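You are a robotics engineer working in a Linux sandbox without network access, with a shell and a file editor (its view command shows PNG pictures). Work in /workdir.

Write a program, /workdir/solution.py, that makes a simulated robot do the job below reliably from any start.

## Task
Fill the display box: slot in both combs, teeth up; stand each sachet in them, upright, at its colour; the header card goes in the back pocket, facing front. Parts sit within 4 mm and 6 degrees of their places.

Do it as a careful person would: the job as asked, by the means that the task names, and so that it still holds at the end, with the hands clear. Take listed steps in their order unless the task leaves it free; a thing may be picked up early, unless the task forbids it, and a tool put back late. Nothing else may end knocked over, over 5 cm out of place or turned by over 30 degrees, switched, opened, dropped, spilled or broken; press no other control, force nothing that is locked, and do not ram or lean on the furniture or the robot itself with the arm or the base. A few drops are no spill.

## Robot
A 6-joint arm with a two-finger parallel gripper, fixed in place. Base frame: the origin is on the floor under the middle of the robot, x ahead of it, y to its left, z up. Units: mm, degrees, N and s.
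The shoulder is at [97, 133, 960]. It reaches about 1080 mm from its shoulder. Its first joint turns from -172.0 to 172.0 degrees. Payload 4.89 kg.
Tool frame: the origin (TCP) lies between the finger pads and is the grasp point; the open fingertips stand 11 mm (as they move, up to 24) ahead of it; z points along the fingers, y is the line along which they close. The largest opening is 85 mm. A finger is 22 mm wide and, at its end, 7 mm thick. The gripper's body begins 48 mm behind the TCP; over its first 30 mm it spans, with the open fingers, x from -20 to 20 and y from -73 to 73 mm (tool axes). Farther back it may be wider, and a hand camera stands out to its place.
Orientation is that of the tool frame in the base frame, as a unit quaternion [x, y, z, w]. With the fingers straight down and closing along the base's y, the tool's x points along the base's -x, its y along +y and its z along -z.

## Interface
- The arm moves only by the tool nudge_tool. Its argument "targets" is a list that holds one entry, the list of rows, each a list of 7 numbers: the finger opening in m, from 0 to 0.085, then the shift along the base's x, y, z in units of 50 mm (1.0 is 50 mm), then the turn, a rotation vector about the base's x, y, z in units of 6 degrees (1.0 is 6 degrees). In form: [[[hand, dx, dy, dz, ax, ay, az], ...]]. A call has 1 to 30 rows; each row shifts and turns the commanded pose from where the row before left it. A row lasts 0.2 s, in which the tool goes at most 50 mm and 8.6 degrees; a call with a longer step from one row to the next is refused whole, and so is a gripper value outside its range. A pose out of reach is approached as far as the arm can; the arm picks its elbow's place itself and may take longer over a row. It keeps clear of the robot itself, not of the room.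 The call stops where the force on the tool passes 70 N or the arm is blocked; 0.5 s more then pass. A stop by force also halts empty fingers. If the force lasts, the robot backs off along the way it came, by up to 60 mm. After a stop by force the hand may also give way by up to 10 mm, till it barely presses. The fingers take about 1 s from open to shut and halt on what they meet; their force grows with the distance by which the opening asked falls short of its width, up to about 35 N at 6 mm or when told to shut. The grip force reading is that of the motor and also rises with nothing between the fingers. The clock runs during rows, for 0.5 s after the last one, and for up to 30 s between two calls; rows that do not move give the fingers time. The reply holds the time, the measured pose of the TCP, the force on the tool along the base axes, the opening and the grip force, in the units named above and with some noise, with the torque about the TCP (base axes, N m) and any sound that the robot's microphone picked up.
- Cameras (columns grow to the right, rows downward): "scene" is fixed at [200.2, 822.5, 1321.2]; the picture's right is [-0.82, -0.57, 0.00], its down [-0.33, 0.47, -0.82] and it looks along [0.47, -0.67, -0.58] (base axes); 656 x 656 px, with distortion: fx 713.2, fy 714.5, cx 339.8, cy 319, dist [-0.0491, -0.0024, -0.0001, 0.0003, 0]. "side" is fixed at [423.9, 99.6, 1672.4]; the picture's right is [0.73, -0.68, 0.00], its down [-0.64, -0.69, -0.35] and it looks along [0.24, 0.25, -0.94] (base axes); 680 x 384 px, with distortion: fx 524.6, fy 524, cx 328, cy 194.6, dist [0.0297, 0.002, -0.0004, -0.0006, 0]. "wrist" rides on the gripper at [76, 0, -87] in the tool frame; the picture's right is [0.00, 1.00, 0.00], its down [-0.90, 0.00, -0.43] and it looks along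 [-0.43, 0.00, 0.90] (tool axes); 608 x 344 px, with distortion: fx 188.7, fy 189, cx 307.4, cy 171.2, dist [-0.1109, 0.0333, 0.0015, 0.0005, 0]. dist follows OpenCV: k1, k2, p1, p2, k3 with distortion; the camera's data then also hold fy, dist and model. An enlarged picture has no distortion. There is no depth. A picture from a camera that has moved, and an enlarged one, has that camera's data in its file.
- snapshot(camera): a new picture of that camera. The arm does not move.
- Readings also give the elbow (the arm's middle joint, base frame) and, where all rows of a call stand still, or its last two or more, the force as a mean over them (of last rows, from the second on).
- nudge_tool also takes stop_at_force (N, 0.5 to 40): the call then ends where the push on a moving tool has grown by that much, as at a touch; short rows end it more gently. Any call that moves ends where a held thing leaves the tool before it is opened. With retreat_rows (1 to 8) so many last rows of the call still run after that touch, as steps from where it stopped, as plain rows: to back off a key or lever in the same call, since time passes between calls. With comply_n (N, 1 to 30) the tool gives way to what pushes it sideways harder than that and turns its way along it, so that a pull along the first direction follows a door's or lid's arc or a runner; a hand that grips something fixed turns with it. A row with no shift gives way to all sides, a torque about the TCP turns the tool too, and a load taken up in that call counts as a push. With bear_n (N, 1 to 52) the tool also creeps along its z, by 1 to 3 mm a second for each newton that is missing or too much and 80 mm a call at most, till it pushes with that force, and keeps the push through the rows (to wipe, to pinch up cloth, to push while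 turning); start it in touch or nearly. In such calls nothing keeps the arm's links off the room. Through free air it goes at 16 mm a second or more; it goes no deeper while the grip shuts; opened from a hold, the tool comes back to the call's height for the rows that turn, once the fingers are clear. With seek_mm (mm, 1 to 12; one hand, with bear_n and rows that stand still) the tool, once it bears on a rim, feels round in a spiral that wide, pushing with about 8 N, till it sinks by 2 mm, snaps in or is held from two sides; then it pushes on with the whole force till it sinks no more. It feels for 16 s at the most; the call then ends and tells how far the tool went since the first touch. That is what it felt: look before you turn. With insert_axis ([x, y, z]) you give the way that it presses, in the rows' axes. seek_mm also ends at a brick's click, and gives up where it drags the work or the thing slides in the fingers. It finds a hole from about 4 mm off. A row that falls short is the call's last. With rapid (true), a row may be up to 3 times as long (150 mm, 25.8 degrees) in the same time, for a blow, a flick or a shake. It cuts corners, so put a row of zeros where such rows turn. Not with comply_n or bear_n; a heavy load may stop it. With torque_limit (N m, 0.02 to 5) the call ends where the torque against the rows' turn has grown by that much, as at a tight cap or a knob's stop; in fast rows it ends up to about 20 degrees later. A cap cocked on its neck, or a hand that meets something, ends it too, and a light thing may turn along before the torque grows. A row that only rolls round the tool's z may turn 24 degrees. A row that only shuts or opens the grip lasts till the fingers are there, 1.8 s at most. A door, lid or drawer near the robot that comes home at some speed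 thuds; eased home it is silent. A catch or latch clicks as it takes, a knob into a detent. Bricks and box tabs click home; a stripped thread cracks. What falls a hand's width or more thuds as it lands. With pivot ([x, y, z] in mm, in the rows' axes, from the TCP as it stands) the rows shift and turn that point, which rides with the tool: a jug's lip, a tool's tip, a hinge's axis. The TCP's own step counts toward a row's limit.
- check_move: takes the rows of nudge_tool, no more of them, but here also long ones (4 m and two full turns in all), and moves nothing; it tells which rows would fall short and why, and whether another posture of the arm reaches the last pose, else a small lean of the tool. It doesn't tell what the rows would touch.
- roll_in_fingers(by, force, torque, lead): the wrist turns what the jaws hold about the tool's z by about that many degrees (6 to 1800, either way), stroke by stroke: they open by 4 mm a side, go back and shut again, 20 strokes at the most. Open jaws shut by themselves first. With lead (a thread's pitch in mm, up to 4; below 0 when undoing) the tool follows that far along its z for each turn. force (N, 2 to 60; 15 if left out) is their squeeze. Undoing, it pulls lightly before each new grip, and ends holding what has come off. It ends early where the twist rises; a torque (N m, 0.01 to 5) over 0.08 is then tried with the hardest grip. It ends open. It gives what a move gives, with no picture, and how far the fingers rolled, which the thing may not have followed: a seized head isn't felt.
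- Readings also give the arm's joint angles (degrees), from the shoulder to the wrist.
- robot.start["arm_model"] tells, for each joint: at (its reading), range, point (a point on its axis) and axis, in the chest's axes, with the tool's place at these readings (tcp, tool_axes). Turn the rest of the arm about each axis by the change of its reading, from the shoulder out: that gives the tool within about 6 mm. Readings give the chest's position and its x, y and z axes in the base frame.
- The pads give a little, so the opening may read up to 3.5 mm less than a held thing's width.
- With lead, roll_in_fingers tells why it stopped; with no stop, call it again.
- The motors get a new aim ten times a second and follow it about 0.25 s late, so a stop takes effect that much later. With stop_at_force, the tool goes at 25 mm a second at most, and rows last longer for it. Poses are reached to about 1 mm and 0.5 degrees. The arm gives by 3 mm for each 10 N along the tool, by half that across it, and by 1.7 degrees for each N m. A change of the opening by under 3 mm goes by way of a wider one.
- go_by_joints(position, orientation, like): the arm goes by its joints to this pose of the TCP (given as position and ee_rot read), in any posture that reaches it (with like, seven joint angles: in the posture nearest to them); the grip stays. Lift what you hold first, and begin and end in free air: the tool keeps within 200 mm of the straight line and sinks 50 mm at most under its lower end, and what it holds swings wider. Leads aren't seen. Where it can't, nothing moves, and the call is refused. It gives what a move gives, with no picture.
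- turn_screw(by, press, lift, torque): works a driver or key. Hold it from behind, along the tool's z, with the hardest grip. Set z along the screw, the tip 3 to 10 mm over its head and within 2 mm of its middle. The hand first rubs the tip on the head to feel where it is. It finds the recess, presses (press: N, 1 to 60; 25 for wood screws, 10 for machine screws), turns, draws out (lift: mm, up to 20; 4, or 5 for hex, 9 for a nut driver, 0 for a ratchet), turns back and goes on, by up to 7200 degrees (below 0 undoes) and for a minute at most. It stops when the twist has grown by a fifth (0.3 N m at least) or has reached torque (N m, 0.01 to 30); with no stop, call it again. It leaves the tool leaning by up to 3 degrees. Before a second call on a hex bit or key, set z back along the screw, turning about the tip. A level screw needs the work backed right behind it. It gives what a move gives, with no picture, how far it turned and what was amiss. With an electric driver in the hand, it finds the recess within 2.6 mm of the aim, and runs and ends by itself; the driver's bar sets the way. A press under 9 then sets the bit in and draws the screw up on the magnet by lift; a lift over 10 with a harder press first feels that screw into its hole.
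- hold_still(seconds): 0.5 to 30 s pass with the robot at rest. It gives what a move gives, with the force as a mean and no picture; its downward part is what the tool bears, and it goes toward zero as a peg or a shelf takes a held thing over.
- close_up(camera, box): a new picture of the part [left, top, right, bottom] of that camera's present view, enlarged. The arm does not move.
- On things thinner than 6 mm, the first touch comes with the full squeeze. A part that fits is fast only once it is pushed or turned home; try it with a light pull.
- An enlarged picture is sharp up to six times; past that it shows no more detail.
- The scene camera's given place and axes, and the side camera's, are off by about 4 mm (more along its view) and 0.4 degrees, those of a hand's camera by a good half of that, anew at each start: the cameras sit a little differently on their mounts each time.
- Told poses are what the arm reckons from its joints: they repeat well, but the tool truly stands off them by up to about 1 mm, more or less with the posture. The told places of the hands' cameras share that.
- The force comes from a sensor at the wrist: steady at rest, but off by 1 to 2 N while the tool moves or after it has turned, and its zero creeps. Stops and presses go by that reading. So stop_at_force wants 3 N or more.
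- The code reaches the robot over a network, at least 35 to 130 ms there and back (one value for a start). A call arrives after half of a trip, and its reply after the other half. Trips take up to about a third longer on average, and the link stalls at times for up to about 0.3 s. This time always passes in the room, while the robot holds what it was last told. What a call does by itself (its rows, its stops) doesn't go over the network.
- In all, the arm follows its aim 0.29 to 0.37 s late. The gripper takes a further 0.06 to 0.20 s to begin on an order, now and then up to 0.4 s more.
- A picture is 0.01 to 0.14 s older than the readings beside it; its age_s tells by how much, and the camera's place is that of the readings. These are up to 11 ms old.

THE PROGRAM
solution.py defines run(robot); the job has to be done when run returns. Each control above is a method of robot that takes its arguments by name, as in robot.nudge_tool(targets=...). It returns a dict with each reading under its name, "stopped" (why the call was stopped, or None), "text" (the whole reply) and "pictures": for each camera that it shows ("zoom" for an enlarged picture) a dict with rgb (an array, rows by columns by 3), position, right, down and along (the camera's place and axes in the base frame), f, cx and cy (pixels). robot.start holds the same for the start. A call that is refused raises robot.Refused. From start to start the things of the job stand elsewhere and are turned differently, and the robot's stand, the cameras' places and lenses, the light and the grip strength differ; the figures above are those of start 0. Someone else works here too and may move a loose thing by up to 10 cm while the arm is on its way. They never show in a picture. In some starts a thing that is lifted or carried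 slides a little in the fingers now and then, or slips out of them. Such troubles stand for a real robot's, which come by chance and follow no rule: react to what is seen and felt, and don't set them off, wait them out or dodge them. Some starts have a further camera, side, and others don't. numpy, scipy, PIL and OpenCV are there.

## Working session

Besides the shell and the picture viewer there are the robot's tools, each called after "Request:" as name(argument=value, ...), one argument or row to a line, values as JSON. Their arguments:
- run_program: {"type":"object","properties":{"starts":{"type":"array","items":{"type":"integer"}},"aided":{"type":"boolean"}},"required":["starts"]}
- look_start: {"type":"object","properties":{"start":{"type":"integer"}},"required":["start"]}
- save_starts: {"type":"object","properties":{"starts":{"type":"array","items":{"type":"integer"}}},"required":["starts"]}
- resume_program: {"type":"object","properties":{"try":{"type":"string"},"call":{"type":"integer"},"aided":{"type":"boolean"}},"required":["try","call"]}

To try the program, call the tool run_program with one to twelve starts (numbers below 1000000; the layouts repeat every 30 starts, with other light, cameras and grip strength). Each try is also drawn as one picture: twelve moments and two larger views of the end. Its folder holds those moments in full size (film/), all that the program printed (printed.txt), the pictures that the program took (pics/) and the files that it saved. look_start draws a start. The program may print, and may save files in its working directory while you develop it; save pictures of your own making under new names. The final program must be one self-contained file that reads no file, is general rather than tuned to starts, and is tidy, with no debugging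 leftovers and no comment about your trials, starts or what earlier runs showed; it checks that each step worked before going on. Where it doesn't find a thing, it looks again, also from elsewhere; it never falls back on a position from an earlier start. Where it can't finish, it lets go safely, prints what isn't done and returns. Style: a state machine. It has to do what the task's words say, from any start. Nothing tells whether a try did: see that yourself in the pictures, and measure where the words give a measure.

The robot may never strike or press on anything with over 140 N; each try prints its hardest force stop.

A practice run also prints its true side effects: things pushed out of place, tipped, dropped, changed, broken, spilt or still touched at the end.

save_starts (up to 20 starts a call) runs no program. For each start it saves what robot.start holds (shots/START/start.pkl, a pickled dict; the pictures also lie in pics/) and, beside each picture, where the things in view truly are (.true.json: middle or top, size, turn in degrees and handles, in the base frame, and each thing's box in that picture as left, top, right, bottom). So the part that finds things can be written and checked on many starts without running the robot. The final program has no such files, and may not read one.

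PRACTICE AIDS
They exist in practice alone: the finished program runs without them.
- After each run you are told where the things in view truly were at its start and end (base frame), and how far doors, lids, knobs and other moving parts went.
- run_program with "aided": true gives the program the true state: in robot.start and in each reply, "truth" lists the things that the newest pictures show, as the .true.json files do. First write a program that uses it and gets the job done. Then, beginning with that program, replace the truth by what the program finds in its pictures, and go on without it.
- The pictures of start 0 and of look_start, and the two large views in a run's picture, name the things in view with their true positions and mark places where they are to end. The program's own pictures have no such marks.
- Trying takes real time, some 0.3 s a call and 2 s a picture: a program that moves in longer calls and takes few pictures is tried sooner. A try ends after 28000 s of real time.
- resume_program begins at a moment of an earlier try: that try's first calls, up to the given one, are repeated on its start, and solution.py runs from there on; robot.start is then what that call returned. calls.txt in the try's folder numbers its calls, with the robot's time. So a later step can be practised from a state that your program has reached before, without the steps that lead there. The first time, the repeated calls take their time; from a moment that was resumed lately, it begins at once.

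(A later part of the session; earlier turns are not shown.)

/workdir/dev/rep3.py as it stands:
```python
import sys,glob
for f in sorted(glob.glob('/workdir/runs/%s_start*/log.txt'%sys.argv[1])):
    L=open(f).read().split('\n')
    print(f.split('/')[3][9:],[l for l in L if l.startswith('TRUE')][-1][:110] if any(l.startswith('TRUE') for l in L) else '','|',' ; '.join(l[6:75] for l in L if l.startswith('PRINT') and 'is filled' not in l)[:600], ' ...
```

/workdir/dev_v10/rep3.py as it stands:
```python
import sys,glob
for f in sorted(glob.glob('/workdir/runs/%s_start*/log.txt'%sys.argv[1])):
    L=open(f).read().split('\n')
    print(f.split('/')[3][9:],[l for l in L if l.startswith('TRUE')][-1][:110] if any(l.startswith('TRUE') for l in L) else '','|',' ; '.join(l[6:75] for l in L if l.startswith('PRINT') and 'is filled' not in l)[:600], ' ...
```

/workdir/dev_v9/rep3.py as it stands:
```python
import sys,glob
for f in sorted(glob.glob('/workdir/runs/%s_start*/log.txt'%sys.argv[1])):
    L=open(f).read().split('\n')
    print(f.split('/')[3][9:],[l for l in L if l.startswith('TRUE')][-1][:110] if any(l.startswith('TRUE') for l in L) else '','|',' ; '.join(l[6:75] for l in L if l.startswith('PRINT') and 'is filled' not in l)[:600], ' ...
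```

Request:
run_program(
  starts=[2,4,5,7,9,11,13],
  aided=true,
)

```text
start 2: the program ran to its end; ended at 220 s after 116 calls; force stops 0; side effects: none; picture: runs/042_start2/film.png
truly, at the start (base frame, mm): display box middle [766.0, 433.0, 748.0], turned -43.0 degrees; card comb middle [685.0, 291.0, 745.0], turned -45.0 degrees; card comb middle [711.0, 317.0, 745.0], turned -45.0 degrees; mint sachet middle [844.0, 306.0, 764.0], turned 56.0 degrees; mint sachet middle [557.0, 576.0, 764.0], turned 35.0 degrees; mint sachet middle [921.0, 254.0, 764.0], turned 56.0 degrees; chamomile sachet middle [592.0, 526.0, 764.0], turned 35.0 degrees; chamomile sachet middle [895.0, 271.0, 764.0], turned 56.0 degrees; chamomile sachet middle [539.0, 602.0, 764.0], turned 35.0 degrees; hibiscus sachet middle [870.0, 289.0, 764.0], turned 56.0 degrees; hibiscus sachet middle [575.0, 551.0, 764.0], turned 35.0 degrees; hibiscus sachet middle [610.0, 500.0, 764.0], turned 35.0 degrees; header card middle [642.0, 629.0, 791.0], turned -45.0 degrees
truly, at the end (base frame, mm): display box middle [771.0, 445.0, 748.0], turned -43.0 degrees; card comb middle [748.0, 420.0, 745.0], turned 137.0 degrees; card comb middle [789.0, 463.0, 745.0], turned -43.0 degrees; mint sachet middle [844.0, 306.0, 764.0], turned 56.0 degrees; mint sachet middle [557.0, 576.0, 764.0], turned 35.0 degrees; mint sachet middle [921.0, 254.0, 764.0], turned 56.0 degrees; chamomile sachet middle [592.0, 526.0, 764.0], turned 35.0 degrees; chamomile sachet middle [895.0, 271.0, 764.0], turned 56.0 degrees; chamomile sachet middle [539.0, 602.0, 764.0], turned 35.0 degrees; hibiscus sachet middle [870.0, 289.0, 764.0], turned 56.0 degrees; hibiscus sachet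 middle [575.0, 551.0, 764.0], turned 35.0 degrees; hibiscus sachet middle [610.0, 500.0, 764.0], turned 35.0 degrees; header card middle [642.0, 629.0, 791.0], turned -45.0 degrees; sachet rack middle [575.0, 551.0, 734.0], turned -55.0 degrees; comb rack middle [698.0, 304.0, 728.0], turned 45.0 degrees; card rack middle [641.0, 628.0, 733.0], turned 45.0 degrees

start 4: the program ran to its end; ended at 278 s after 129 calls; force stops 0; side effects: none; picture: runs/042_start4/film.png
truly, at the start (base frame, mm): display box middle [824.0, 370.0, 748.0], turned -44.0 degrees; card comb middle [705.0, 274.0, 745.0], turned -43.0 degrees; card comb middle [729.0, 300.0, 745.0], turned -43.0 degrees; mint sachet middle [898.0, 223.0, 764.0], turned 56.0 degrees; mint sachet middle [557.0, 454.0, 764.0], turned 56.0 degrees; mint sachet middle [976.0, 172.0, 764.0], turned 56.0 degrees; chamomile sachet middle [608.0, 420.0, 764.0], turned 56.0 degrees; chamomile sachet middle [950.0, 189.0, 764.0], turned 56.0 degrees; chamomile sachet middle [531.0, 472.0, 764.0], turned 56.0 degrees; hibiscus sachet middle [924.0, 206.0, 764.0], turned 56.0 degrees; hibiscus sachet middle [583.0, 437.0, 764.0], turned 56.0 degrees; hibiscus sachet middle [634.0, 402.0, 764.0], turned 56.0 degrees; header card middle [653.0, 539.0, 791.0], turned -22.0 degrees
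truly, at the end (base frame, mm): display box middle [840.0, 388.0, 748.0], turned -44.0 degrees; card comb middle [858.0, 406.0, 745.0], turned -44.0 degrees; card comb middle [711.0, 279.0, 827.0], turned -133.0 degrees; mint sachet middle [898.0, 223.0, 764.0], turned 56.0 degrees; mint sachet middle [557.0, 454.0, 764.0], turned 56.0 degrees; mint sachet middle [976.0, 172.0, 764.0], turned 56.0 degrees; chamomile sachet middle [608.0, 420.0, 764.0], turned 56.0 degrees; chamomile sachet middle [950.0, 189.0, 764.0], turned 56.0 degrees; chamomile sachet middle [531.0, 472.0, 764.0], turned 56.0 degrees; hibiscus sachet middle [924.0, 206.0, 764.0], turned 56.0 degrees; hibiscus sachet middle [583.0, 437.0, 764.0], turned 56.0 degrees; hibiscus sachet middle [634.0, 402.0, 764.0], turned 56.0 degrees; header card middle [653.0, 539.0, 791.0], turned -22.0 degrees; crimping iron cord middle [914.0, 575.0, 729.0]; leaf sack middle [873.0, 721.0, 908.0], turned -45.0 degrees; card rack middle [653.0, 537.0, 733.0], turned 68.0 degrees

start 5: the program ran to its end; ended at 125 s after 52 calls; force stops 0; side effects: none; picture: runs/042_start5/film.png
truly, at the start (base frame, mm): display box middle [870.0, 417.0, 748.0], turned -45.0 degrees; card comb middle [749.0, 333.0, 745.0], turned -40.0 degrees; card comb middle [772.0, 361.0, 745.0], turned -40.0 degrees; mint sachet middle [910.0, 238.0, 764.0], turned 33.0 degrees; mint sachet middle [612.0, 539.0, 764.0], turned 20.0 degrees; mint sachet middle [960.0, 159.0, 764.0], turned 33.0 degrees; chamomile sachet middle [634.0, 481.0, 764.0], turned 20.0 degrees; chamomile sachet middle [944.0, 185.0, 764.0], turned 33.0 degrees; chamomile sachet middle [601.0, 568.0, 764.0], turned 20.0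 degrees; hibiscus sachet middle [927.0, 212.0, 764.0], turned 33.0 degrees; hibiscus sachet middle [623.0, 510.0, 764.0], turned 20.0 degrees; hibiscus sachet middle [645.0, 452.0, 764.0], turned 20.0 degrees; header card middle [712.0, 595.0, 791.0], turned -34.0 degrees
truly, at the end (base frame, mm): display box middle [870.0, 417.0, 748.0], turned -45.0 degrees; card comb middle [762.0, 343.0, 745.0], turned -40.0 degrees; card comb middle [773.0, 362.0, 745.0], turned -40.0 degrees; mint sachet middle [910.0, 238.0, 764.0], turned 33.0 degrees; mint sachet middle [612.0, 539.0, 764.0], turned 20.0 degrees; mint sachet middle [960.0, 159.0, 764.0], turned 33.0 degrees; chamomile sachet middle [634.0, 481.0, 764.0], turned 20.0 degrees; chamomile sachet middle [944.0, 185.0, 764.0], turned 33.0 degrees; chamomile sachet middle [601.0, 568.0, 764.0], turned 20.0 degrees; hibiscus sachet middle [927.0, 212.0, 764.0], turned 33.0 degrees; hibiscus sachet middle [623.0, 510.0, 764.0], turned 20.0 degrees; hibiscus sachet middle [645.0, 452.0, 764.0], turned 20.0 degrees; header card middle [712.0, 595.0, 791.0], turned -34.0 degrees; comb rack middle [760.0, 347.0, 728.0], turned 50.0 degrees; crimping iron cord middle [949.0, 610.0, 729.0]; card rack middle [711.0, 594.0, 733.0], turned 56.0 degrees

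start 7: the program ran to its end; ended at 314 s after 154 calls; force stops 0; side effects: none; picture: runs/042_start7/film.png
truly, at the start (base frame, mm): display box middle [725.0, 357.0, 748.0], turned -47.0 degrees; card comb middle [605.0, 261.0, 745.0], turned -50.0 degrees; card comb middle [633.0, 284.0, 745.0], turned -50.0 degrees; mint sachet middle [762.0, 155.0, 764.0], turned 60.0 degrees; mint sachet middle [474.0, 478.0, 764.0], turned 48.0 degrees; mint sachet middle [842.0, 108.0, 764.0], turned 60.0 degrees; chamomile sachet middle [519.0, 436.0, 764.0], turned 48.0 degrees; chamomile sachet middle [815.0, 124.0, 764.0], turned 60.0 degrees; chamomile sachet middle [451.0, 499.0, 764.0], turned 48.0 degrees; hibiscus sachet middle [789.0, 139.0, 764.0], turned 60.0 degrees; hibiscus sachet middle [497.0, 457.0, 764.0], turned 48.0 degrees; hibiscus sachet middle [542.0, 415.0, 764.0], turned 48.0 degrees; header card middle [581.0, 504.0, 791.0], turned -45.0 degrees
truly, at the end (base frame, mm): display box middle [734.0, 370.0, 748.0], turned -46.0 degrees; card comb middle [752.0, 388.0, 745.0], turned -47.0 degrees; card comb middle [709.0, 347.0, 745.0], turned 134.0 degrees; mint sachet middle [762.0, 155.0, 764.0], turned 60.0 degrees; mint sachet middle [474.0, 478.0, 764.0], turned 48.0 degrees; mint sachet middle [842.0, 108.0, 764.0], turned 60.0 degrees; chamomile sachet middle [519.0, 436.0, 764.0], turned 48.0 degrees; chamomile sachet middle [815.0, 124.0, 764.0], turned 60.0 degrees; chamomile sachet middle [451.0, 499.0, 764.0], turned 48.0 degrees; hibiscus sachet middle [789.0, 139.0, 764.0], turned 60.0 degrees; hibiscus sachet middle [497.0, 457.0, 764.0], turned 48.0 degrees; hibiscus sachet middle [542.0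, 415.0, 764.0], turned 48.0 degrees; header card middle [581.0, 504.0, 791.0], turned -45.0 degrees; comb rack middle [619.0, 272.0, 728.0], turned 40.0 degrees; card rack middle [580.0, 502.0, 733.0], turned 45.0 degrees; crimping iron cord middle [808.0, 539.0, 729.0]

start 9: the program ran to its end; ended at 216 s after 117 calls; force stops 0; side effects: none; picture: runs/042_start9/film.png
truly, at the start (base frame, mm): display box middle [763.0, 319.0, 748.0], turned -46.0 degrees; card comb middle [625.0, 188.0, 745.0], turned -54.0 degrees; card comb middle [654.0, 209.0, 745.0], turned -54.0 degrees; mint sachet middle [799.0, 149.0, 764.0], turned 43.0 degrees; mint sachet middle [496.0, 411.0, 764.0], turned 53.0 degrees; mint sachet middle [862.0, 81.0, 764.0], turned 43.0 degrees; chamomile sachet middle [546.0, 374.0, 764.0], turned 53.0 degrees; chamomile sachet middle [841.0, 104.0, 764.0], turned 43.0 degrees; chamomile sachet middle [471.0, 429.0, 764.0], turned 53.0 degrees; hibiscus sachet middle [820.0, 126.0, 764.0], turned 43.0 degrees; hibiscus sachet middle [521.0, 392.0, 764.0], turned 53.0 degrees; hibiscus sachet middle [571.0, 355.0, 764.0], turned 53.0 degrees; header card middle [640.0, 487.0, 791.0], turned -31.0 degrees; sachet rack middle [521.0, 392.0, 734.0], turned -37.0 degrees; comb rack middle [639.0, 198.0, 728.0], turned 36.0 degrees; card rack middle [639.0, 485.0, 733.0], turned 59.0 degrees
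truly, at the end (base frame, mm): display box middle [762.0, 322.0, 748.0], turned -45.0 degrees; card comb middle [781.0, 340.0, 745.0], turned -46.0 degrees; card comb middle [738.0, 298.0, 745.0], turned 135.0 degrees; mint sachet middle [799.0, 149.0, 764.0], turned 43.0 degrees; mint sachet middle [496.0, 411.0, 764.0], turned 53.0 degrees; mint sachet middle [862.0, 81.0, 764.0], turned 43.0 degrees; chamomile sachet middle [546.0, 374.0, 764.0], turned 53.0 degrees; chamomile sachet middle [841.0, 104.0, 764.0], turned 43.0 degrees; chamomile sachet middle [471.0, 429.0, 764.0], turned 53.0 degrees; hibiscus sachet middle [820.0, 126.0, 764.0], turned 43.0 degrees; hibiscus sachet middle [521.0, 392.0, 764.0], turned 53.0 degrees; hibiscus sachet middle [571.0, 355.0, 764.0], turned 53.0 degrees; header card middle [640.0, 487.0, 791.0], turned -31.0 degrees; sachet rack middle [830.0, 115.0, 734.0], turned -47.0 degrees; comb rack middle [639.0, 198.0, 728.0], turned 36.0 degrees; crimping iron cord middle [843.0, 504.0, 729.0]

start 11: the program ran to its end; ended at 203 s after 100 calls; force stops 0; side effects: none; picture: runs/042_start11/film.png
truly, at the start (base frame, mm): display box middle [789.0, 505.0, 748.0], turned -43.0 degrees; card comb middle [684.0, 357.0, 745.0], turned -39.0 degrees; card comb middle [707.0, 386.0, 745.0], turned -39.0 degrees; mint sachet middle [820.0, 284.0, 764.0], turned 35.0 degrees; mint sachet middle [540.0, 610.0, 764.0], turned 42.0 degrees; mint sachet middle [874.0, 208.0, 764.0], turned 35.0 degrees; chamomile sachet middle [582.0, 564.0, 764.0], turned 42.0 degrees; chamomile sachet middle [856.0, 234.0, 764.0], turned 35.0 degrees; chamomile sachet middle [519.0, 633.0, 764.0], turned 42.0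 degrees; hibiscus sachet middle [838.0, 259.0, 764.0], turned 35.0 degrees; hibiscus sachet middle [561.0, 587.0, 764.0], turned 42.0 degrees; hibiscus sachet middle [602.0, 541.0, 764.0], turned 42.0 degrees; header card middle [649.0, 693.0, 791.0], turned -39.0 degrees; comb rack middle [696.0, 372.0, 728.0], turned 51.0 degrees; sachet rack middle [847.0, 246.0, 734.0], turned -55.0 degrees
truly, at the end (base frame, mm): display box middle [786.0, 509.0, 748.0], turned -43.0 degrees; card comb middle [804.0, 527.0, 745.0], turned -43.0 degrees; card comb middle [763.0, 484.0, 745.0], turned 137.0 degrees; mint sachet middle [820.0, 284.0, 764.0], turned 35.0 degrees; mint sachet middle [540.0, 610.0, 764.0], turned 42.0 degrees; mint sachet middle [874.0, 208.0, 764.0], turned 35.0 degrees; chamomile sachet middle [582.0, 564.0, 764.0], turned 42.0 degrees; chamomile sachet middle [856.0, 234.0, 764.0], turned 35.0 degrees; chamomile sachet middle [519.0, 633.0, 764.0], turned 42.0 degrees; hibiscus sachet middle [838.0, 259.0, 764.0], turned 35.0 degrees; hibiscus sachet middle [561.0, 587.0, 764.0], turned 42.0 degrees; hibiscus sachet middle [602.0, 541.0, 764.0], turned 42.0 degrees; header card middle [649.0, 693.0, 791.0], turned -39.0 degrees; comb rack middle [695.0, 371.0, 728.0], turned 51.0 degrees; sachet rack middle [561.0, 587.0, 734.0], turned -48.0 degrees; card rack middle [648.0, 691.0, 733.0], turned 51.0 degrees

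start 13: the program ran to its end; ended at 201 s after 100 calls; force stops 0; side effects: none; picture: runs/042_start13/film.png
truly, at the start (base frame, mm): display box middle [919.0, 387.0, 748.0], turned -38.0 degrees; card comb middle [723.0, 321.0, 745.0], turned -58.0 degrees; card comb middle [754.0, 340.0, 745.0], turned -58.0 degrees; mint sachet middle [871.0, 198.0, 764.0], turned 50.0 degrees; mint sachet middle [616.0, 547.0, 764.0], turned 58.0 degrees; mint sachet middle [942.0, 138.0, 764.0], turned 50.0 degrees; chamomile sachet middle [669.0, 514.0, 764.0], turned 58.0 degrees; chamomile sachet middle [918.0, 158.0, 764.0], turned 50.0 degrees; chamomile sachet middle [590.0, 563.0, 764.0], turned 58.0 degrees; hibiscus sachet middle [894.0, 178.0, 764.0], turned 50.0 degrees; hibiscus sachet middle [643.0, 530.0, 764.0], turned 58.0 degrees; hibiscus sachet middle [695.0, 497.0, 764.0], turned 58.0 degrees; header card middle [722.0, 619.0, 791.0], turned -43.0 degrees
truly, at the end (base frame, mm): display box middle [917.0, 389.0, 748.0], turned -37.0 degrees; card comb middle [896.0, 362.0, 745.0], turned -37.0 degrees; card comb middle [933.0, 409.0, 745.0], turned 143.0 degrees; mint sachet middle [871.0, 198.0, 764.0], turned 50.0 degrees; mint sachet middle [616.0, 547.0, 764.0], turned 58.0 degrees; mint sachet middle [942.0, 138.0, 764.0], turned 50.0 degrees; chamomile sachet middle [669.0, 514.0, 764.0], turned 58.0 degrees; chamomile sachet middle [918.0, 158.0, 764.0], turned 50.0 degrees; chamomile sachet middle [590.0, 563.0, 764.0], turned 58.0 degrees; hibiscus sachet middle [894.0, 178.0, 764.0], turned 50.0 degrees; hibiscus sachet middle [643.0, 530.0, 764.0], turned 58.0 degrees; hibiscus sachet middle [695.0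, 497.0, 764.0], turned 58.0 degrees; header card middle [722.0, 619.0, 791.0], turned -43.0 degrees; comb rack middle [739.0, 331.0, 728.0], turned 32.0 degrees; sachet rack middle [906.0, 168.0, 734.0], turned -40.0 degrees; crimping iron cord middle [949.0, 610.0, 729.0]
```

```bash
cd /workdir; ls; ls dev; wc -l dev/p[0-9]_* final_v2.py; python3 dev/rep3.py 042 | cut -c1-260
```

```text
cases027.pkl
dev
dev_v1
dev_v10
dev_v2
dev_v3
dev_v4
dev_v5
dev_v6
dev_v7
dev_v8
dev_v9
final_v1.py
final_v2.py
found027.pkl
ls_truth.py
montage.py
pics
runs
shots
solution.py
start0
aided1.py
base.py
build.py
bundle.py
cal0.pkl
cases.py
combcases.py
devlib.py
dry.py
e1.py
e10.py
e2.py
e20.py
e21.py
e22.py
e23.py
e24.py
e25.py
e3.py
e4.py
e5.py
e6.py
e7.py
e8.py
e9.py
explore2.py
explore3.py
finals.py
fits.py
geo.py
m1.py
m2.py
monitor.py
p1_geometry.py
p2_shapes.py
p3_fit.py
p4_find.py
p5_fallen.py
p6_arm.py
p7_plan.py
p8_rescue.py
p9_job.py
probe.py
reach.py
reach2.py
rep.py
rep2.py
rep3.py
rep4.py
show.py
slides.py
sub.py
t1.py
t10.py
t11.py
t12.py
t13.py
t14.py
t15.py
t16.py
t17.py
t18.py
t19.py
t2.py
t20.py
t21.py
t22.py
t23.py
t24.py
t25.py
t26.py
t27.py
t28.py
t29.py
t3.py
t30.py
t31.py
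t32.py
t33.py
t34.py
t35.py
t36.py
t37.py
t38.py
t39.py
t4.py
t40.py
t41.py
t42.py
t43.py
t44.py
t45.py
t46.py
t47.py
t48.py
t49.py
t5.py
t50.py
t51.py
t52.py
t53.py
t54.py
t55.py
t56.py
t57.py
t58.py
t59.py
t6.py
t60.py
t61.py
t62.py
t63.py
t64.py
t65.py
t66.py
t67.py
t68.py
t7.py
t8.py
t9.py
tile.py
x_card.py
x_comb.py
x_draw.py
x_drop.py
x_flat.py
x_lean.py
x_lift.py
x_lift2.py
x_quick.py
x_shallow.py
    68 dev/p1_geometry.py
   216 dev/p2_shapes.py
   213 dev/p3_fit.py
   198 dev/p4_find.py
   114 dev/p5_fallen.py
   172 dev/p6_arm.py
   150 dev/p7_plan.py
    84 dev/p8_rescue.py
   661 dev/p9_job.py
  1801 final_v2.py
  3677 total
11  | dropped at row 3 of 5 ; carry: the held thing left the tool ; found 0.77 [  0.5 -48.3  45.1] yaw 136 tilt 12 lean 3 z [725. 807.] e ; rescue open 22 at [-60.5   0.   40.1] tilt 5 direct cpu 10 ; combs ['back comb', 'front comb'] 
13  | dropped at row 3 of 7 ; carry: the held thing left the tool ; found 0.89 [-67.8 -80.3  21.8] yaw 129 tilt 1 lean 1 z [720. 762.] er ; rescue open 15 at [-60.5  -0.   40.1] tilt 15 direct cpu 11 ; combs ['back comb', 'front comb'] 
2  | dropped at row 3 of 6 ; carry: the held thing left the tool ; found 0.90 [ 13.9 -68.8  21.4] yaw 137 tilt 10 lean 10 z [722. 764.]  ; rescue None cpu 12 ; the fingers have no room at the fallen comb ; rescue open 10 at [-0.  0. 52.] tilt 10 direct cpu 11 
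4  | dropped at row 4 of 5 ; carry: the held thing left the tool ; found 0.98 [ -1.8 -19.3  47.5] yaw 136 tilt 91 lean 89 z [765. 770.]  ; rescue open 50 at [-54.9  26.1  21. ] tilt 35 rack tilt 55 cpu 1 ; found 0.66 [-0.1 37.6 28.1] yaw 136 tilt 33 lean 33 z 
5  | dropped at row 1 of 7 ; carry: the held thing left the tool ; found 0.66 [ -8.5 -99.4  26. ] yaw 140 tilt 13 lean 13 z [725. 767.]  ; rescue None cpu 11 ; the fingers have no room at the fallen comb ; rescue None cpu 11 ; rescue None cpu 10 ; the fingers 
7  | dropped at row 2 of 5 ; carry: the held thing left the tool ; found 0.90 [ -5.4 -85.9  20.7] yaw 132 tilt 1 lean 0 z [720. 763.] er ; rescue open 15 at [30.5  0.  52. ] tilt 1 direct cpu 12 ; retrieve: the fingers met something at the comb ; found 0.96 [ 
9  | dropped at row 4 of 6 ; carry: the held thing left the tool ; found 0.85 [  0.2 -45.3  25.3] yaw 134 tilt 0 lean 0 z [725. 768.] er ; rescue open 15 at [-61.   0.  40.] tilt 0 direct cpu 11 ; retrieve: the fingers met something at the comb ; found 0.93 [ 
```

```bash
cd /workdir/dev; cat p8_rescue.py p9_job.py
```

```text
# ---------------------------------------------------------------- taking up a part that has fallen
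# One that stands or leans is pinched by its faces. A comb then goes straight to its place if that grip
# allows it; else the part is stood upright in an empty slot of a rack.
# One that lies flat is first spanned by its long edges and stood in such a slot on its end.

BACK_OFF, MAX_TILT, TIP_GAP, LYING, MAX_SLOPE, SPAN_ROOM = 45.0, 58.0, 3.0, 45.0, 0.12, 8.0
PINCH_OPENINGS = (22.0, 15.0, 10.0)
UPRIGHT = [pose(rz=turn) for turn in (0, 180)]


def on_end(shape):
    return [turn @ pose(z=shape.size[0] / 2, ry=end) @ inverse(shape.middle) for turn in UPRIGHT for end in (-90, 90)]


def pinches(shape):
    """Grips on the faces, near the upper edge, that have the pads on the part and the palm off it; and their costs."""
    half_x, _, top = shape.size / (2, 2, 1)
    spots = [(x, top) for x in np.linspace(12 - half_x, half_x - 12, 7)]
    spots += itertools.product((-half_x, half_x), np.arange(45, top, 12))
    pads, palm = grid((-10, 0, 10), 0, (16, 22)), grid((-10, 0, 10), 0, (-18, -30))
    for (x, z), pitch, side, shallow in itertools.product(spots, np.arange(-45, 46, 15), (0, 180), (0, 1)):
        grip = pose(x, 0, z) @ pointing(side, pitch) @ pose(z=2 - 12 * shallow)
        on = [np.all(np.abs(transform(inverse(shape.middle) @ grip, points)) <= shape.size / 2, axis=1).mean()
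              for points in (pads, palm)]
        if on[0] > 0.8 and on[1] == 0:
            yield grip, abs(pitch) / 30 + abs(x) / 40 + 2 * shallow


def spans(shape, opening):
    """Grips across the long edges, the hand slanting and the corners of its fingertips just short of them; and their costs."""
    half_x, _, half_z = shape.size / 2
    for x, roll, face, side, slant in itertools.product(np.linspace(17 - half_x, half_x - 17, 7), (-20, -10, 0, 10, 20),
                                                        (-90, 90), (0, 180), (-45, -35, 35, 45)):
        square = shape.middle @ pose(x, rx=roll + face) @ pose(rz=side)
        depth = half_z * np.sin(np.radians(abs(roll))) - TIP_GAP
        grip = square @ pose(z=depth, ry=slant) @ pose(11 * np.sign(slant), 0, -fingertip(opening))
        yield grip, 8 + abs(roll) / 5 + abs(half_x - 45 - x * np.sign(grip[0, 2])) / 40


@cache
def hand_points(kind):
    return np.r_[WRIST_SKIN, hand_shape(kind.opening).skin(7.0), hand_shape(kind.width - 2).skin(7.0)]


def way_to(grasp):
    """The tool poses on the way to a fallen part."""
    back = grasp @ pose(z=-BACK_OFF)
    return shifted(back, BACK_OFF * Z), back, grasp @ pose(z=-BACK_OFF / 2), grasp


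def choose_rescue(part, place, slots, others, table):
    """The best kind of hold and grip for a fallen part, with its turn in the place, or a slot and stance; or None."""
    def room(tools, kind):
        grasp, hand = tools[-1], hand_points(kind)
        reached = [*tools, shifted(grasp, 2 * BACK_OFF * Z)]
        if tilt_of(grasp) > MAX_TILT or any(leaned(tool, tool[:3, 3], 0) is None for tool in reached):
            return 0.0
        return min(clearance(tools, hand, others), transform(grasp, hand)[:, 2].min() - table)

    def takings(matrix, kind, grips):
        for grip, cost in grips:
            gap = room(way_to(matrix @ grip), kind)
            if gap > 0:
                yield cost + tilt_of(matrix @ grip) / 15 + 40 / kind.opening - min(gap, 5.0), kind, grip

    shape, usual = part.shape, KINDS[part.shape]
    pinched, span = [replace(usual, opening=opening) for opening in PINCH_OPENINGS], min(85.0, shape.size[2] + SPAN_ROOM)
    spanned = replace(usual, width=shape.size[2], opening=span, release=span, feel=10.0)
    by_faces = list(pinches(shape))
    options = [option for kind in pinched for option in takings(part.pose, kind, by_faces)]
    if lean_of(part.pose) > LYING:
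        level = [(grip, cost) for grip, cost in spans(shape, span) if abs((part.pose @ grip)[2, 1]) < MAX_SLOPE]
        options += takings(part.pose, spanned, level)
    options.sort(key=lambda option: option[0])
    for (_, kind, grip), turn, slot in itertools.product(options if shape is COMB else [], (0, 180), slots[:1]):
        if kind is not spanned and abs(grip[0, 3]) < max(kind.holds) + 10 and placing(place @ pose(rz=turn), grip, shape):
            return kind, grip, turn, slot, None
    for _, kind, grip in options:
        stands = [(room([slot @ stance @ grip], kind), slot, stance)
                  for slot, stance in itertools.product(slots, on_end(shape) if kind is spanned else UPRIGHT)]
        for gap, slot, stance in sorted(stands, key=lambda stand: -stand[0]):
            if gap > 2.0 and (kind is not spanned or any(takings(slot @ stance, pinched[1], by_faces))):
                return kind, grip, 0, slot, stance
    return None
# ---------------------------------------------------------------- the job

TABLE_HEIGHTS = np.arange(660.0, 781.0, 20.0)
SURVEY_SPOTS = ((-260, -60), (-140, -210), (140, -210), (260, -90),
                (-380, -170), (-200, 20), (0, -120), (360, -190))
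SURVEY_STANCES = ((90, 280), (55, 250), (125, 300))
SEEK_SPOTS, SEEK_RADIUS = ((-140, -40), (0, -130), (140, -40), (0, 30)), 160.0
MAX_ATTEMPTS, MAX_SEARCHES, MAX_MISSES, MAX_MISHAPS = 6, 10, 2, 40
TOUCH_FORCE, FIRST_LIFT, SAFE_HEIGHT = 4.0, 30.0, 200.0
SQUEEZE, SEAM_WIDTH, WIDTH_CHANGE = 8.0, 4.3, 0.25
SEAM_REACH, SLIDE_ROOM, MAX_SLIDE, MAX_PIVOT, EARLY_TOUCH = 18.0, 15.0, 8.0, 3.0, 2.0
SEARCH_STEPS, PROBE_STEPS = (0, 0, 1, -1, 2, -2), (0, 1, -1, 2, -2, 3, -3, 0.3)
BOX_YIELD, PARTING_LEAN = 0.7, 2.0
HOOK_GAP, DRAW_LENGTHS, PUSH_LENGTHS = 18.0, range(5, 31, 5), (15, 25)
SHIFT_LIMIT, ANGLE_LIMIT = 4.0 + 1.5, 6.0 + 2.0     # what the task allows, and the scatter of a measurement


def box_spots(start):
    """Where to look for the box: wherever the fixed cameras show stripes, then all round the robot."""
    fixed = [View(picture) for name, picture in start["pictures"].items() if name != "wrist"]
    height = np.median(TABLE_HEIGHTS)
    spots = [box.pose[:3, 3] for box in box_candidates(fixed, SHOULDER + 400 * X, 750, [height], 8.0, 2)[:3]]
    return spots + [transform(pose(*SHOULDER[:2], height, rz=turn), 700 * X) for turn in (35, 0, 70, -35, -70)]


@dataclass
class Handling:
    """How the part at hand is taken to its place, and how far that has got."""
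    kind: Kind
    grip: np.ndarray                # the tool's planned pose in the part's frame
    turn: float                     # of the part in its place
    origin: np.ndarray = None       # the part's pose in its rack
    stance: np.ndarray = None       # from that to the pose in which it is stood there after a fall
    grasped: np.ndarray = None      # the part's pose in the tool's frame as the fingers shut
    width: float = None             # between the fingers then
    released: np.ndarray = None     # the tool's pose as it let go in the box
    delivered: bool = False
    box_confirmed: bool = False
    retaken: bool = False
    jams: int = 0
    searches: int = 0
    misses: int = 0                 # of the fingers at it since it fell


class Job:
    """The state machine. Each state is a method that returns the next state."""

    def __init__(self, robot):
        self.robot, self.arm = robot, Arm(robot)
        self.box, self.places, self.box_moved = None, [], False
        self.waiting, self.filled = [], {}      # the parts in the racks, and the part in each place
        self.fallen = {}                        # the parts that lie about, each with its handling
        self.emptied = []                       # the blocks of rack that parts were taken from
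        self.place = self.part = self.handling = None
        self.attempts, self.mishaps = Counter(), 0
        self.box_spots, self.stances = iter(2 * box_spots(robot.start)), itertools.cycle(SURVEY_STANCES)

    def run(self):
        state = self.find_box
        while state:
            try:
                state = state()
            except (Mishap, self.robot.Refused) as mishap:
                print(f"{state.__name__}: {mishap}")
                self.mishaps += 1
                if self.mishaps < MAX_MISHAPS:
                    state = self.recover
                else:
                    state = self.give_up if self.mishaps < MAX_MISHAPS + 3 else self.report

    # -- what is known

    @property
    def holding(self):
        return self.part is not None and self.part.holder is self.arm

    @property
    def lost(self):
        """Whether the part at hand has been lifted and is now neither held nor in a rack or a place."""
        lifted = self.handling is not None and self.handling.origin is not None
        return lifted and (self.part in self.fallen or self.part not in self.bodies)

    @property
    def standing(self):
        return [self.box, *self.filled.values(), *self.waiting, *self.fallen] if self.box else []

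    @property
    def bodies(self):
        return self.standing + [self.part] * self.holding

    @property
    def kind(self):
        return self.handling.kind

    @property
    def target(self):
        return self.box.pose @ self.place.local @ pose(rz=self.handling.turn)

    @property
    def front(self):
        """The box's frame, turned if need be so that y points away from the robot."""
        away = self.box.pose[:2, 1] @ (self.box.pose[:2, 3] - SHOULDER[:2]) > 0
        return self.box.pose @ pose(rz=0 if away else 180)

    def empty_places(self):
        return [place for place in self.places if place not in self.filled]

    def racks(self):
        return self.emptied + [Body("rack", KINDS[part.shape].rack, upright(part)) for part in self.waiting]

    def rescue_plan(self, push=0.0):
        """How to take up the fallen part at hand, were the box pushed back by so much; or None."""
        shape, believed = self.part.shape, self.box.pose
        self.box.pose = believed @ pose(y=push)
        others = [body for body in self.bodies[1:] if body is not self.part]
        slots = [rack.pose for rack in self.emptied
                 if rack.shape is KINDS[shape].rack and not overlaps(Body("part", shape, rack.pose), others)]
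        others += [Body("box", HOLLOW_BOX if shape is COMB else BOX, self.box.pose), *self.racks()]
        plan = choose_rescue(self.part, self.box.pose @ self.place.local, slots, others, believed[2, 3])
        self.box.pose = believed
        return plan

    def blocked(self, part, heights):
        """Whether a fallen thing lies over the part, between two heights from its upper edge."""
        length, _, top = part.shape.size
        points = transform(part.pose, grid(np.linspace(-0.5, 0.5, 15) * length, 0, top + np.arange(*heights, 5.0)))
        return any(body.distance(points) < 8 for body in self.fallen)

    def covered(self, part):
        return self.blocked(part, (-25, 30))

    def open_places(self):
        """The empty places of the earliest step that can still be worked on."""
        empty = self.empty_places()
        if any(place.shape is COMB for place in empty):
            empty = [place for place in empty if place.shape is not SACHET]
        empty = [place for place in empty if self.attempts[place] < MAX_ATTEMPTS
                 and not self.blocked(place.occupant(self.box), (-place.shape.size[2], 80))]
        return [place for place in empty if place.shape is empty[0].shape]

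    def next_place(self):
        """The first open place for which a part stands ready, and those parts; or None."""
        for place in self.open_places():
            suited = [part for part in self.waiting if place.suits(part) and not self.covered(part)]
            if suited:
                return place, suited
        return None

    def others_go_first(self, fallen):
        """Whether a part of the fallen one's shape is still to be placed, which may give that one room."""
        work = self.next_place()
        return work is not None and work[0].shape is fallen.shape

    def in_reach(self, shift):
        """Whether the combs and the card that wait could be placed, were the box so much farther off."""
        farther = shifted(self.box.pose, shift * self.front[:3, 1])
        options = [[choose_grip(part, farther @ place.local, []) for part in self.waiting if place.suits(part)]
                   for place in self.empty_places() if place.shape is not SACHET]
        return all(any(grips) for grips in options if grips)

    def box_has_room(self, shift):
        """Whether the box could stand so much farther off."""
        walls = transform(self.box.pose, BOX.skin()) + shift * self.front[:3, 1]
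        return all(body.distance(walls) > 5 for body in self.waiting + self.racks())

    def missing(self):
        """How many parts of each sort have not been found, the card first: it would pass for a green sachet."""
        wanted = Counter((place.shape, place.colour) for place in reversed(self.empty_places()))
        return wanted - Counter((part.shape, part.colour) for part in [*self.waiting, *self.fallen])

    # -- moving and looking

    def outline(self):
        """Points, in the tool's frame, on the hand and on what it holds, also where that would be after a slide."""
        points = [WRIST_SKIN, hand_shape(self.arm.opening).skin(12.0)]
        if self.holding:
            points += [transform(self.part.local @ pose(z=-slide), self.part.shape.skin(8.0)) for slide in (0, SLIDE_ROOM)]
        return np.concatenate(points)

    def travel(self, goal):
        self.arm.move(*route(self.arm.aim, goal, self.outline(), self.standing), rest=1)

    def rise(self):
        height = max(0.0, self.box.pose[2, 3] + SAFE_HEIGHT - self.arm.pose[2, 3])
        clear = leaned(shifted(self.arm.pose, height * Z), self.arm.pose[:3, 3] - 80 * Z, 15, passing=True)
        if clear is not None:
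            self.arm.move(clear, step=15)

    def look_from(self, tool, pivot, shown):
        """A picture of the points shown from that pose, leaned to be reached and raised to be clear of things."""
        for height in np.arange(0, 100, 20):
            goal = leaned(shifted(tool, height * Z), pivot, 45)
            if goal is not None and clearance([goal], self.outline(), self.standing) > 10:
                self.travel(goal)
                return self.arm.look(shown)
        raise Mishap("the camera cannot get to its place")

    def look_down(self, point, yaw, height, shown, pitch=0.0):
        return self.look_from(pose(*point, rz=yaw) @ pose(ry=-pitch) @ pose(30, 0, height) @ DOWN, point, shown)

    def look_around(self, point, yaw, height, span):
        return self.look_down(point, yaw, height, point + grid((-span, span), (-span, span), (0, 100)))

    def look_beside(self, part, tool, side):
        """A picture of a standing part from just over the grasp, a little to one side of its plane."""
        step = side * KINDS[part.shape].side_step * part.pose[:3, 1]
        return self.look_from(shifted(tool, step + 60 * Z), tool[:3, 3] - 60 * Z, part.corners())

    def look_facing(self, part, side):
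< truncated lines 294-456 >
...   if box and calibrate(box, views, least=3) and calibrate(box, views, least=4):
                self.box, self.places = box, places_in(box)
                return self.survey
        raise Mishap("the pictures of the box do not agree")

    def survey(self):
        """Look round the box from ever more spots, and then from other stances, until every part is found."""
        self.arm.opening, self.waiting = 85.0, [part for part in self.waiting if self.covered(part)]
        centre = transform(self.front, (0, -60, RACK_FLOOR))
        for turn, height in itertools.islice(self.stances, len(SURVEY_STANCES)):
            views = []
            for spot in SURVEY_SPOTS:
                views.append(self.look_around(transform(self.front, (*spot, 0)), heading(self.front) + turn, height, 330))
                if len(views) >= 4 and len(views) % 2 == 0:
                    for (shape, colour), wanted in self.missing().items():
                        self.waiting += find_standing(shape, colour, wanted, views, centre, 480, self.bodies)
                    if not self.missing():
                        return self.choose if self.filled or self.box_moved or self.in_reach(5) else self.draw_box
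        return self.choose

    def draw_box(self):
        """Hook the empty box by its near wall, and draw it as much nearer as there is room for."""
        length = max((length for length in DRAW_LENGTHS if self.box_has_room(-length)), default=0)
        self.shove_box(transform(self.front, (0, INNER_Y[0] + HOOK_GAP + 8, RIM - 12)), 0, -self.front[:3, 1], length)
        return self.recover

    def push_box(self):
        """Push the box back by its tall wall, if that gives the fingers room at the fallen part."""
        self.box_moved = True
        for length in PUSH_LENGTHS:
            if self.box_has_room(length) and self.in_reach(length) and self.rescue_plan(length):
                tip = transform(self.box.pose, (0, BOX_HALF_Y - WALL - HOOK_GAP - 11, RIM + 4))
                self.shove_box(tip, 90, self.box.pose[:3, 1], length)
                return self.recover
        return self.retrieve

    def choose(self):
        """Take up the first empty place for which there is a part; after a failure, with another part.

        Before the next step begins, go back to any part that was left lying.
        """
        work, places, self.handling = self.next_place(), self.open_places(), None
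        for part, handling in self.fallen.items():
            if handling.searches < MAX_SEARCHES and not self.others_go_first(part):
                self.part, self.handling = part, handling
                self.place = next(place for place in self.empty_places() if place.suits(part))
                return self.seek
        if work is None:
            self.attempts.update(places * MAX_ATTEMPTS)
            return self.choose if places else self.inspect
        self.place, suited = work
        self.part = suited[self.attempts[self.place] % len(suited)]
        self.attempts[self.place] += 1
        return self.approach

    def approach(self):
        """Plan the grip, and measure the part from close by."""
        plan = choose_grip(self.part, self.box.pose @ self.place.local, self.bodies)
        if plan is None:
            raise Mishap(f"no grip on the {self.part.name} reaches its place")
        self.handling = Handling(KINDS[self.part.shape], *plan)
        self.arm.opening = self.kind.opening
        grasp = upright(self.part) @ self.handling.grip
        nearer = near_side(self.part)
        views = [self.look_facing(self.part, nearer)] if self.part.shape is CARD else []
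        for side, enough in ((nearer, SURE_FIT), (-nearer, 0.0)):
            views.append(self.look_beside(self.part, grasp, side))
            if locate(self.part, views, self.bodies) > enough:
                return self.grasp
        raise Mishap(f"the {self.part.name} is not where it was")

    def grasp(self):
        foot, grip = upright(self.part), self.handling.grip
        tools = picking(foot, grip, self.kind)
        if tools is None:
            return self.choose
        self.take_hold(*tools[:2])
        in_plane = twist(grip @ inverse(self.arm.pose) @ foot) * (1, 0, 1, 0, 1, 0)
        self.part.holder, self.part.local = self.arm, inverse(grip) @ pose(*in_plane)
        self.handling.grasped, self.handling.origin, self.handling.width = self.part.local, self.part.pose, self.arm.width
        self.waiting.remove(self.part)
        self.emptied.append(Body("rack", self.kind.rack, self.part.pose))
        return self.lift

    def lift(self):
        """Draw the part out of its slot; stand it back and take it anew if it does not stay firm in the fingers."""
        for height, step in ((FIRST_LIFT, 10), (self.kind.lifted - RACK_FLOOR, 25)):
            self.arm.move(self.over_rack(height), step=step)
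            if not self.hold_is_firm():
                print(f"the {self.part.name} slid in the fingers")
                return self.put_back
        return self.carry

    def carry(self):
        """Bring the part high over its place, and see that the box is still there."""
        self.check_grip()
        self.travel(self.way_in()[0])
        self.handling.delivered = True
        self.measure_hold()
        return self.insert if self.box_is_there() else self.follow_box

    def follow_box(self):
        """Look for the box from higher up, the part still in the hand."""
        believed = self.box.pose
        for turn in (90, 45):
            if self.search_box(self.look_around(believed[:3, 3], heading(self.front) + turn, 280, 220)):
                self.handling.box_confirmed = norm(twist(inverse(believed) @ self.box.pose)) < 2.0
                return self.go_on
        raise Mishap("the box is not to be seen")

    def go_on(self):
        """After a hitch, bring the part to its place once more if that is still worth trying."""
        self.attempts[self.place] += 1
        in_reach = placing(self.target, inverse(self.part.local), self.part.shape)
        return self.carry if in_reach and self.attempts[self.place] <= MAX_ATTEMPTS else self.put_back

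    def insert(self):
        """Line the part up over its slot, feel it through the mouth and lower it until it touches."""
        if self.arm.move(self.way_in()[1], step=10, touch=TOUCH_FORCE, rest=1):
            raise Mishap(f"the {self.part.name} met something over the box")
        if not self.box_is_there():
            return self.follow_box
        if self.handling.jams:
            self.measure_hold()
        aside = SEARCH_STEPS[self.handling.jams] * self.target[:3, :2] @ self.kind.search
        hover, *entry, through, deep = (shifted(tool, aside) for tool in self.way_in()[1:])
        self.arm.move(hover)
        if entry:
            touched = self.arm.move(entry[0], step=1.2, touch=TOUCH_FORCE)
            if touched and self.touched_early():
                print(f"the {self.part.name} slid in the fingers")
                self.arm.move(hover, step=10)
                return self.put_back
            over = (self.arm.pose[2, 3] - entry[0][2, 3] + 3.0) * Z * touched
            self.arm.move(*(shifted(tool, over) for tool in entry), step=2, touch=2 * TOUCH_FORCE)
        if not (self.arm.move(through, step=1.2, touch=TOUCH_FORCE) or self.has_pivoted()):
            self.arm.move(shifted(deep, -3 * Z), step=3, touch=TOUCH_FORCE)
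            self.check_grip()
            return self.release
        print(f"the {self.part.name} caught on the way in")
        self.handling.jams, self.handling.box_confirmed = self.handling.jams + 1, False
        self.arm.move(hover, step=10)
        return self.insert if self.handling.jams < len(SEARCH_STEPS) else self.put_back

    def release(self):
        """Let go. A sachet leans away from the one before it meanwhile, or the finger would tip that over."""
        if self.part.shape is SACHET:
            self.arm.move(turned(self.arm.aim, self.target[:3, 3], PARTING_LEAN * self.box.pose[:3, 1]))
        self.handling.released = self.arm.aim
        self.box.pose = shifted(self.box.pose, BOX_YIELD * self.kind.sway * near_end(self.target) * self.target[:3, 0])
        self.let_go()
        self.filled[self.place] = self.place.occupant(self.box)
        return self.check

    def check(self):
        """See that the part sits in its place."""
        views = []
        if self.part.shape is not CARD:
            free_side = np.sign(self.part.pose[:3, 1] @ self.box.pose[:3, :3] @ (1, -1, 0))
            views.append(self.look_beside(self.part, self.target @ self.handling.grip, free_side))
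            measure(self.box, views, self.bodies)
        if self.confirm(self.place, views):
            return self.choose
        print(f"the {self.place.name} does not sit right")
        return self.seek if self.part.shape is SACHET or self.handling.retaken else self.retake

    def retake(self):
        """Take hold of the part where it was let go, and draw it out of the box for another try."""
        self.handling.retaken, self.arm.opening = True, 2 * self.kind.release
        self.take_hold(shifted(self.handling.released, 50 * uphill(self.handling.released)), self.handling.released)
        self.part.attach(self.arm)
        self.arm.move(*reversed(self.way_in()[1:-1]), step=5)
        return self.carry

    def put_back(self):
        """Stand the part in the rack."""
        self.check_grip()
        seat, over = self.over_rack(0), self.over_rack(FIRST_LIFT)
        if self.handling.stance is not None or norm(self.arm.aim[:2, 3] - over[:2, 3]) > 4:
            self.travel(self.over_rack(self.kind.lifted - RACK_FLOOR))
            self.arm.move(over, step=10, touch=TOUCH_FORCE)
        for step in (0, 1, -1, 0.3) if self.handling.stance is None else self.kind.probe * np.array(PROBE_STEPS):
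            aside = step * self.handling.origin[:3, 1]
            if step:
                self.arm.move(shifted(self.arm.aim, 8 * Z), step=4)
                self.arm.move(shifted(seat, aside + (self.arm.aim - seat)[2, 3] * Z), touch=TOUCH_FORCE)
            self.arm.move(shifted(seat, aside - 6 * Z), step=2, touch=TOUCH_FORCE)
            if self.arm.pose[2, 3] < seat[2, 3] + 8:
                break
        self.let_go()
        self.fallen[self.part], self.handling.delivered = self.handling, False
        return self.seek

    def recover(self):
        """Get clear; then go on with the part in the hand, seek it if it is lost, or look afresh."""
        if not self.places:
            self.box = None
            return self.find_box
        if self.holding and not self.arm.gripping:
            self.part.attach(None)
        if not self.holding and (self.arm.gripping or self.arm.opening == 0):
            self.arm.set_fingers(min(85.0, self.arm.width + 6.0))
        self.rise()
        if self.holding:
            return self.go_on if self.handling.stance is None else self.put_back
        if self.lost and self.handling.searches < MAX_SEARCHES:
            return self.seek
        self.look_into_box()
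        return self.survey

    def seek(self):
        """Look round the spot where the part was last known: it may stand in its place or its rack, or lie askew."""
        self.handling.searches += 1
        self.rise()
        self.arm.opening, likeliest = 85.0, self.part.pose
        views = self.look_into_box()
        if self.handling.delivered and self.confirm(self.place, views):
            return self.choose
        for _ in range(2):
            away = (likeliest[:3, 3] - SHOULDER)[:2]
            spot = np.r_[SHOULDER[:2] + away * max(1.0, (MIN_REACH + 200) / norm(away)), self.box.pose[2, 3]]
            shown = spot + grid((-SEEK_RADIUS, SEEK_RADIUS), (-SEEK_RADIUS, SEEK_RADIUS), (0, 100))
            views = [self.look_down(spot + self.front[:3, :2] @ offset, heading(self.front) + 90, 220, shown)
                     for offset in SEEK_SPOTS]
            self.fallen.pop(self.part, None)
            self.part.pose = self.handling.origin
            if locate(self.part, views, self.bodies) > FAIR_FIT:
                self.waiting.append(self.part)
                return self.choose
            self.part.pose = likeliest
            if self.part.shape is CARD:
                break
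            likeliest, agreement = find_fallen(self.part, views, spot, SEEK_RADIUS, self.bodies + self.racks())
            self.part.pose = likeliest
            if agreement > FAIR_FIT:
                self.fallen[self.part], self.handling.delivered = self.handling, False
                return self.retrieve if self.handling.searches < MAX_SEARCHES else self.choose
        return self.survey

    def retrieve(self):
        """Take a fallen part where the fingers have room, and lift it clear."""
        handling, plan = self.handling, self.rescue_plan()
        if plan is None or handling.misses == MAX_MISSES:
            print(f"the fingers have no room at the fallen {self.part.name}")
            handling.misses = 0
            if self.others_go_first(self.part):
                return self.choose
            if self.part.shape is COMB and not self.box_moved:
                return self.push_box
            handling.searches = MAX_SEARCHES
            return self.choose
        handling.misses += 1
        handling.kind, handling.grip, handling.turn, handling.origin, handling.stance = plan
        self.arm.opening, grasp = self.kind.opening, self.part.pose @ handling.grip
        self.take_hold(*way_to(grasp))
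        del self.fallen[self.part]
        along_pads = twist(inverse(grasp) @ self.arm.pose) * (1, 0, 1, 0, 1, 0)
        self.part.holder, self.part.local = self.arm, inverse(handling.grip @ pose(*along_pads))
        handling.grasped, handling.misses = self.part.local, 0
        self.arm.move(shifted(self.arm.aim, BACK_OFF * uphill(grasp)), step=8)
        return self.carry if handling.stance is None else self.put_back

    def inspect(self):
        """Look over all but the combs, which are hidden now; go back to any place that turns out empty."""
        self.arm.opening = 85.0
        views = self.look_into_box()
        for place in [place for place in self.filled if place.shape is not COMB]:
            self.confirm(place, views)
        return self.survey if self.open_places() else self.report

    def give_up(self):
        """Set down what is in the hand, and get clear."""
        if self.holding:
            self.arm.move(shifted(self.arm.aim, (self.box.pose[2, 3] - self.part.pose[2, 3]) * Z), step=3, touch=TOUCH_FORCE)
            self.let_go()
        if self.box:
            self.rise()
        return self.report

    def report(self):
        if not self.places:
            print("Not done: the box was not found.")
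        elif self.empty_places():
            print("Not done:", ", ".join(place.name for place in self.empty_places()))
        else:
            print("The display box is filled.")


def run(robot):
    Job(robot).run()
```

```bash
cd /workdir; cp -r dev dev_v11; for s in 4 5 7 9 2; do echo "== $s"; cat runs/042_start$s/printed.txt | cut -c1-200 | head -40; done
```

```text
== 4
== 5
== 7
== 9
== 2
```

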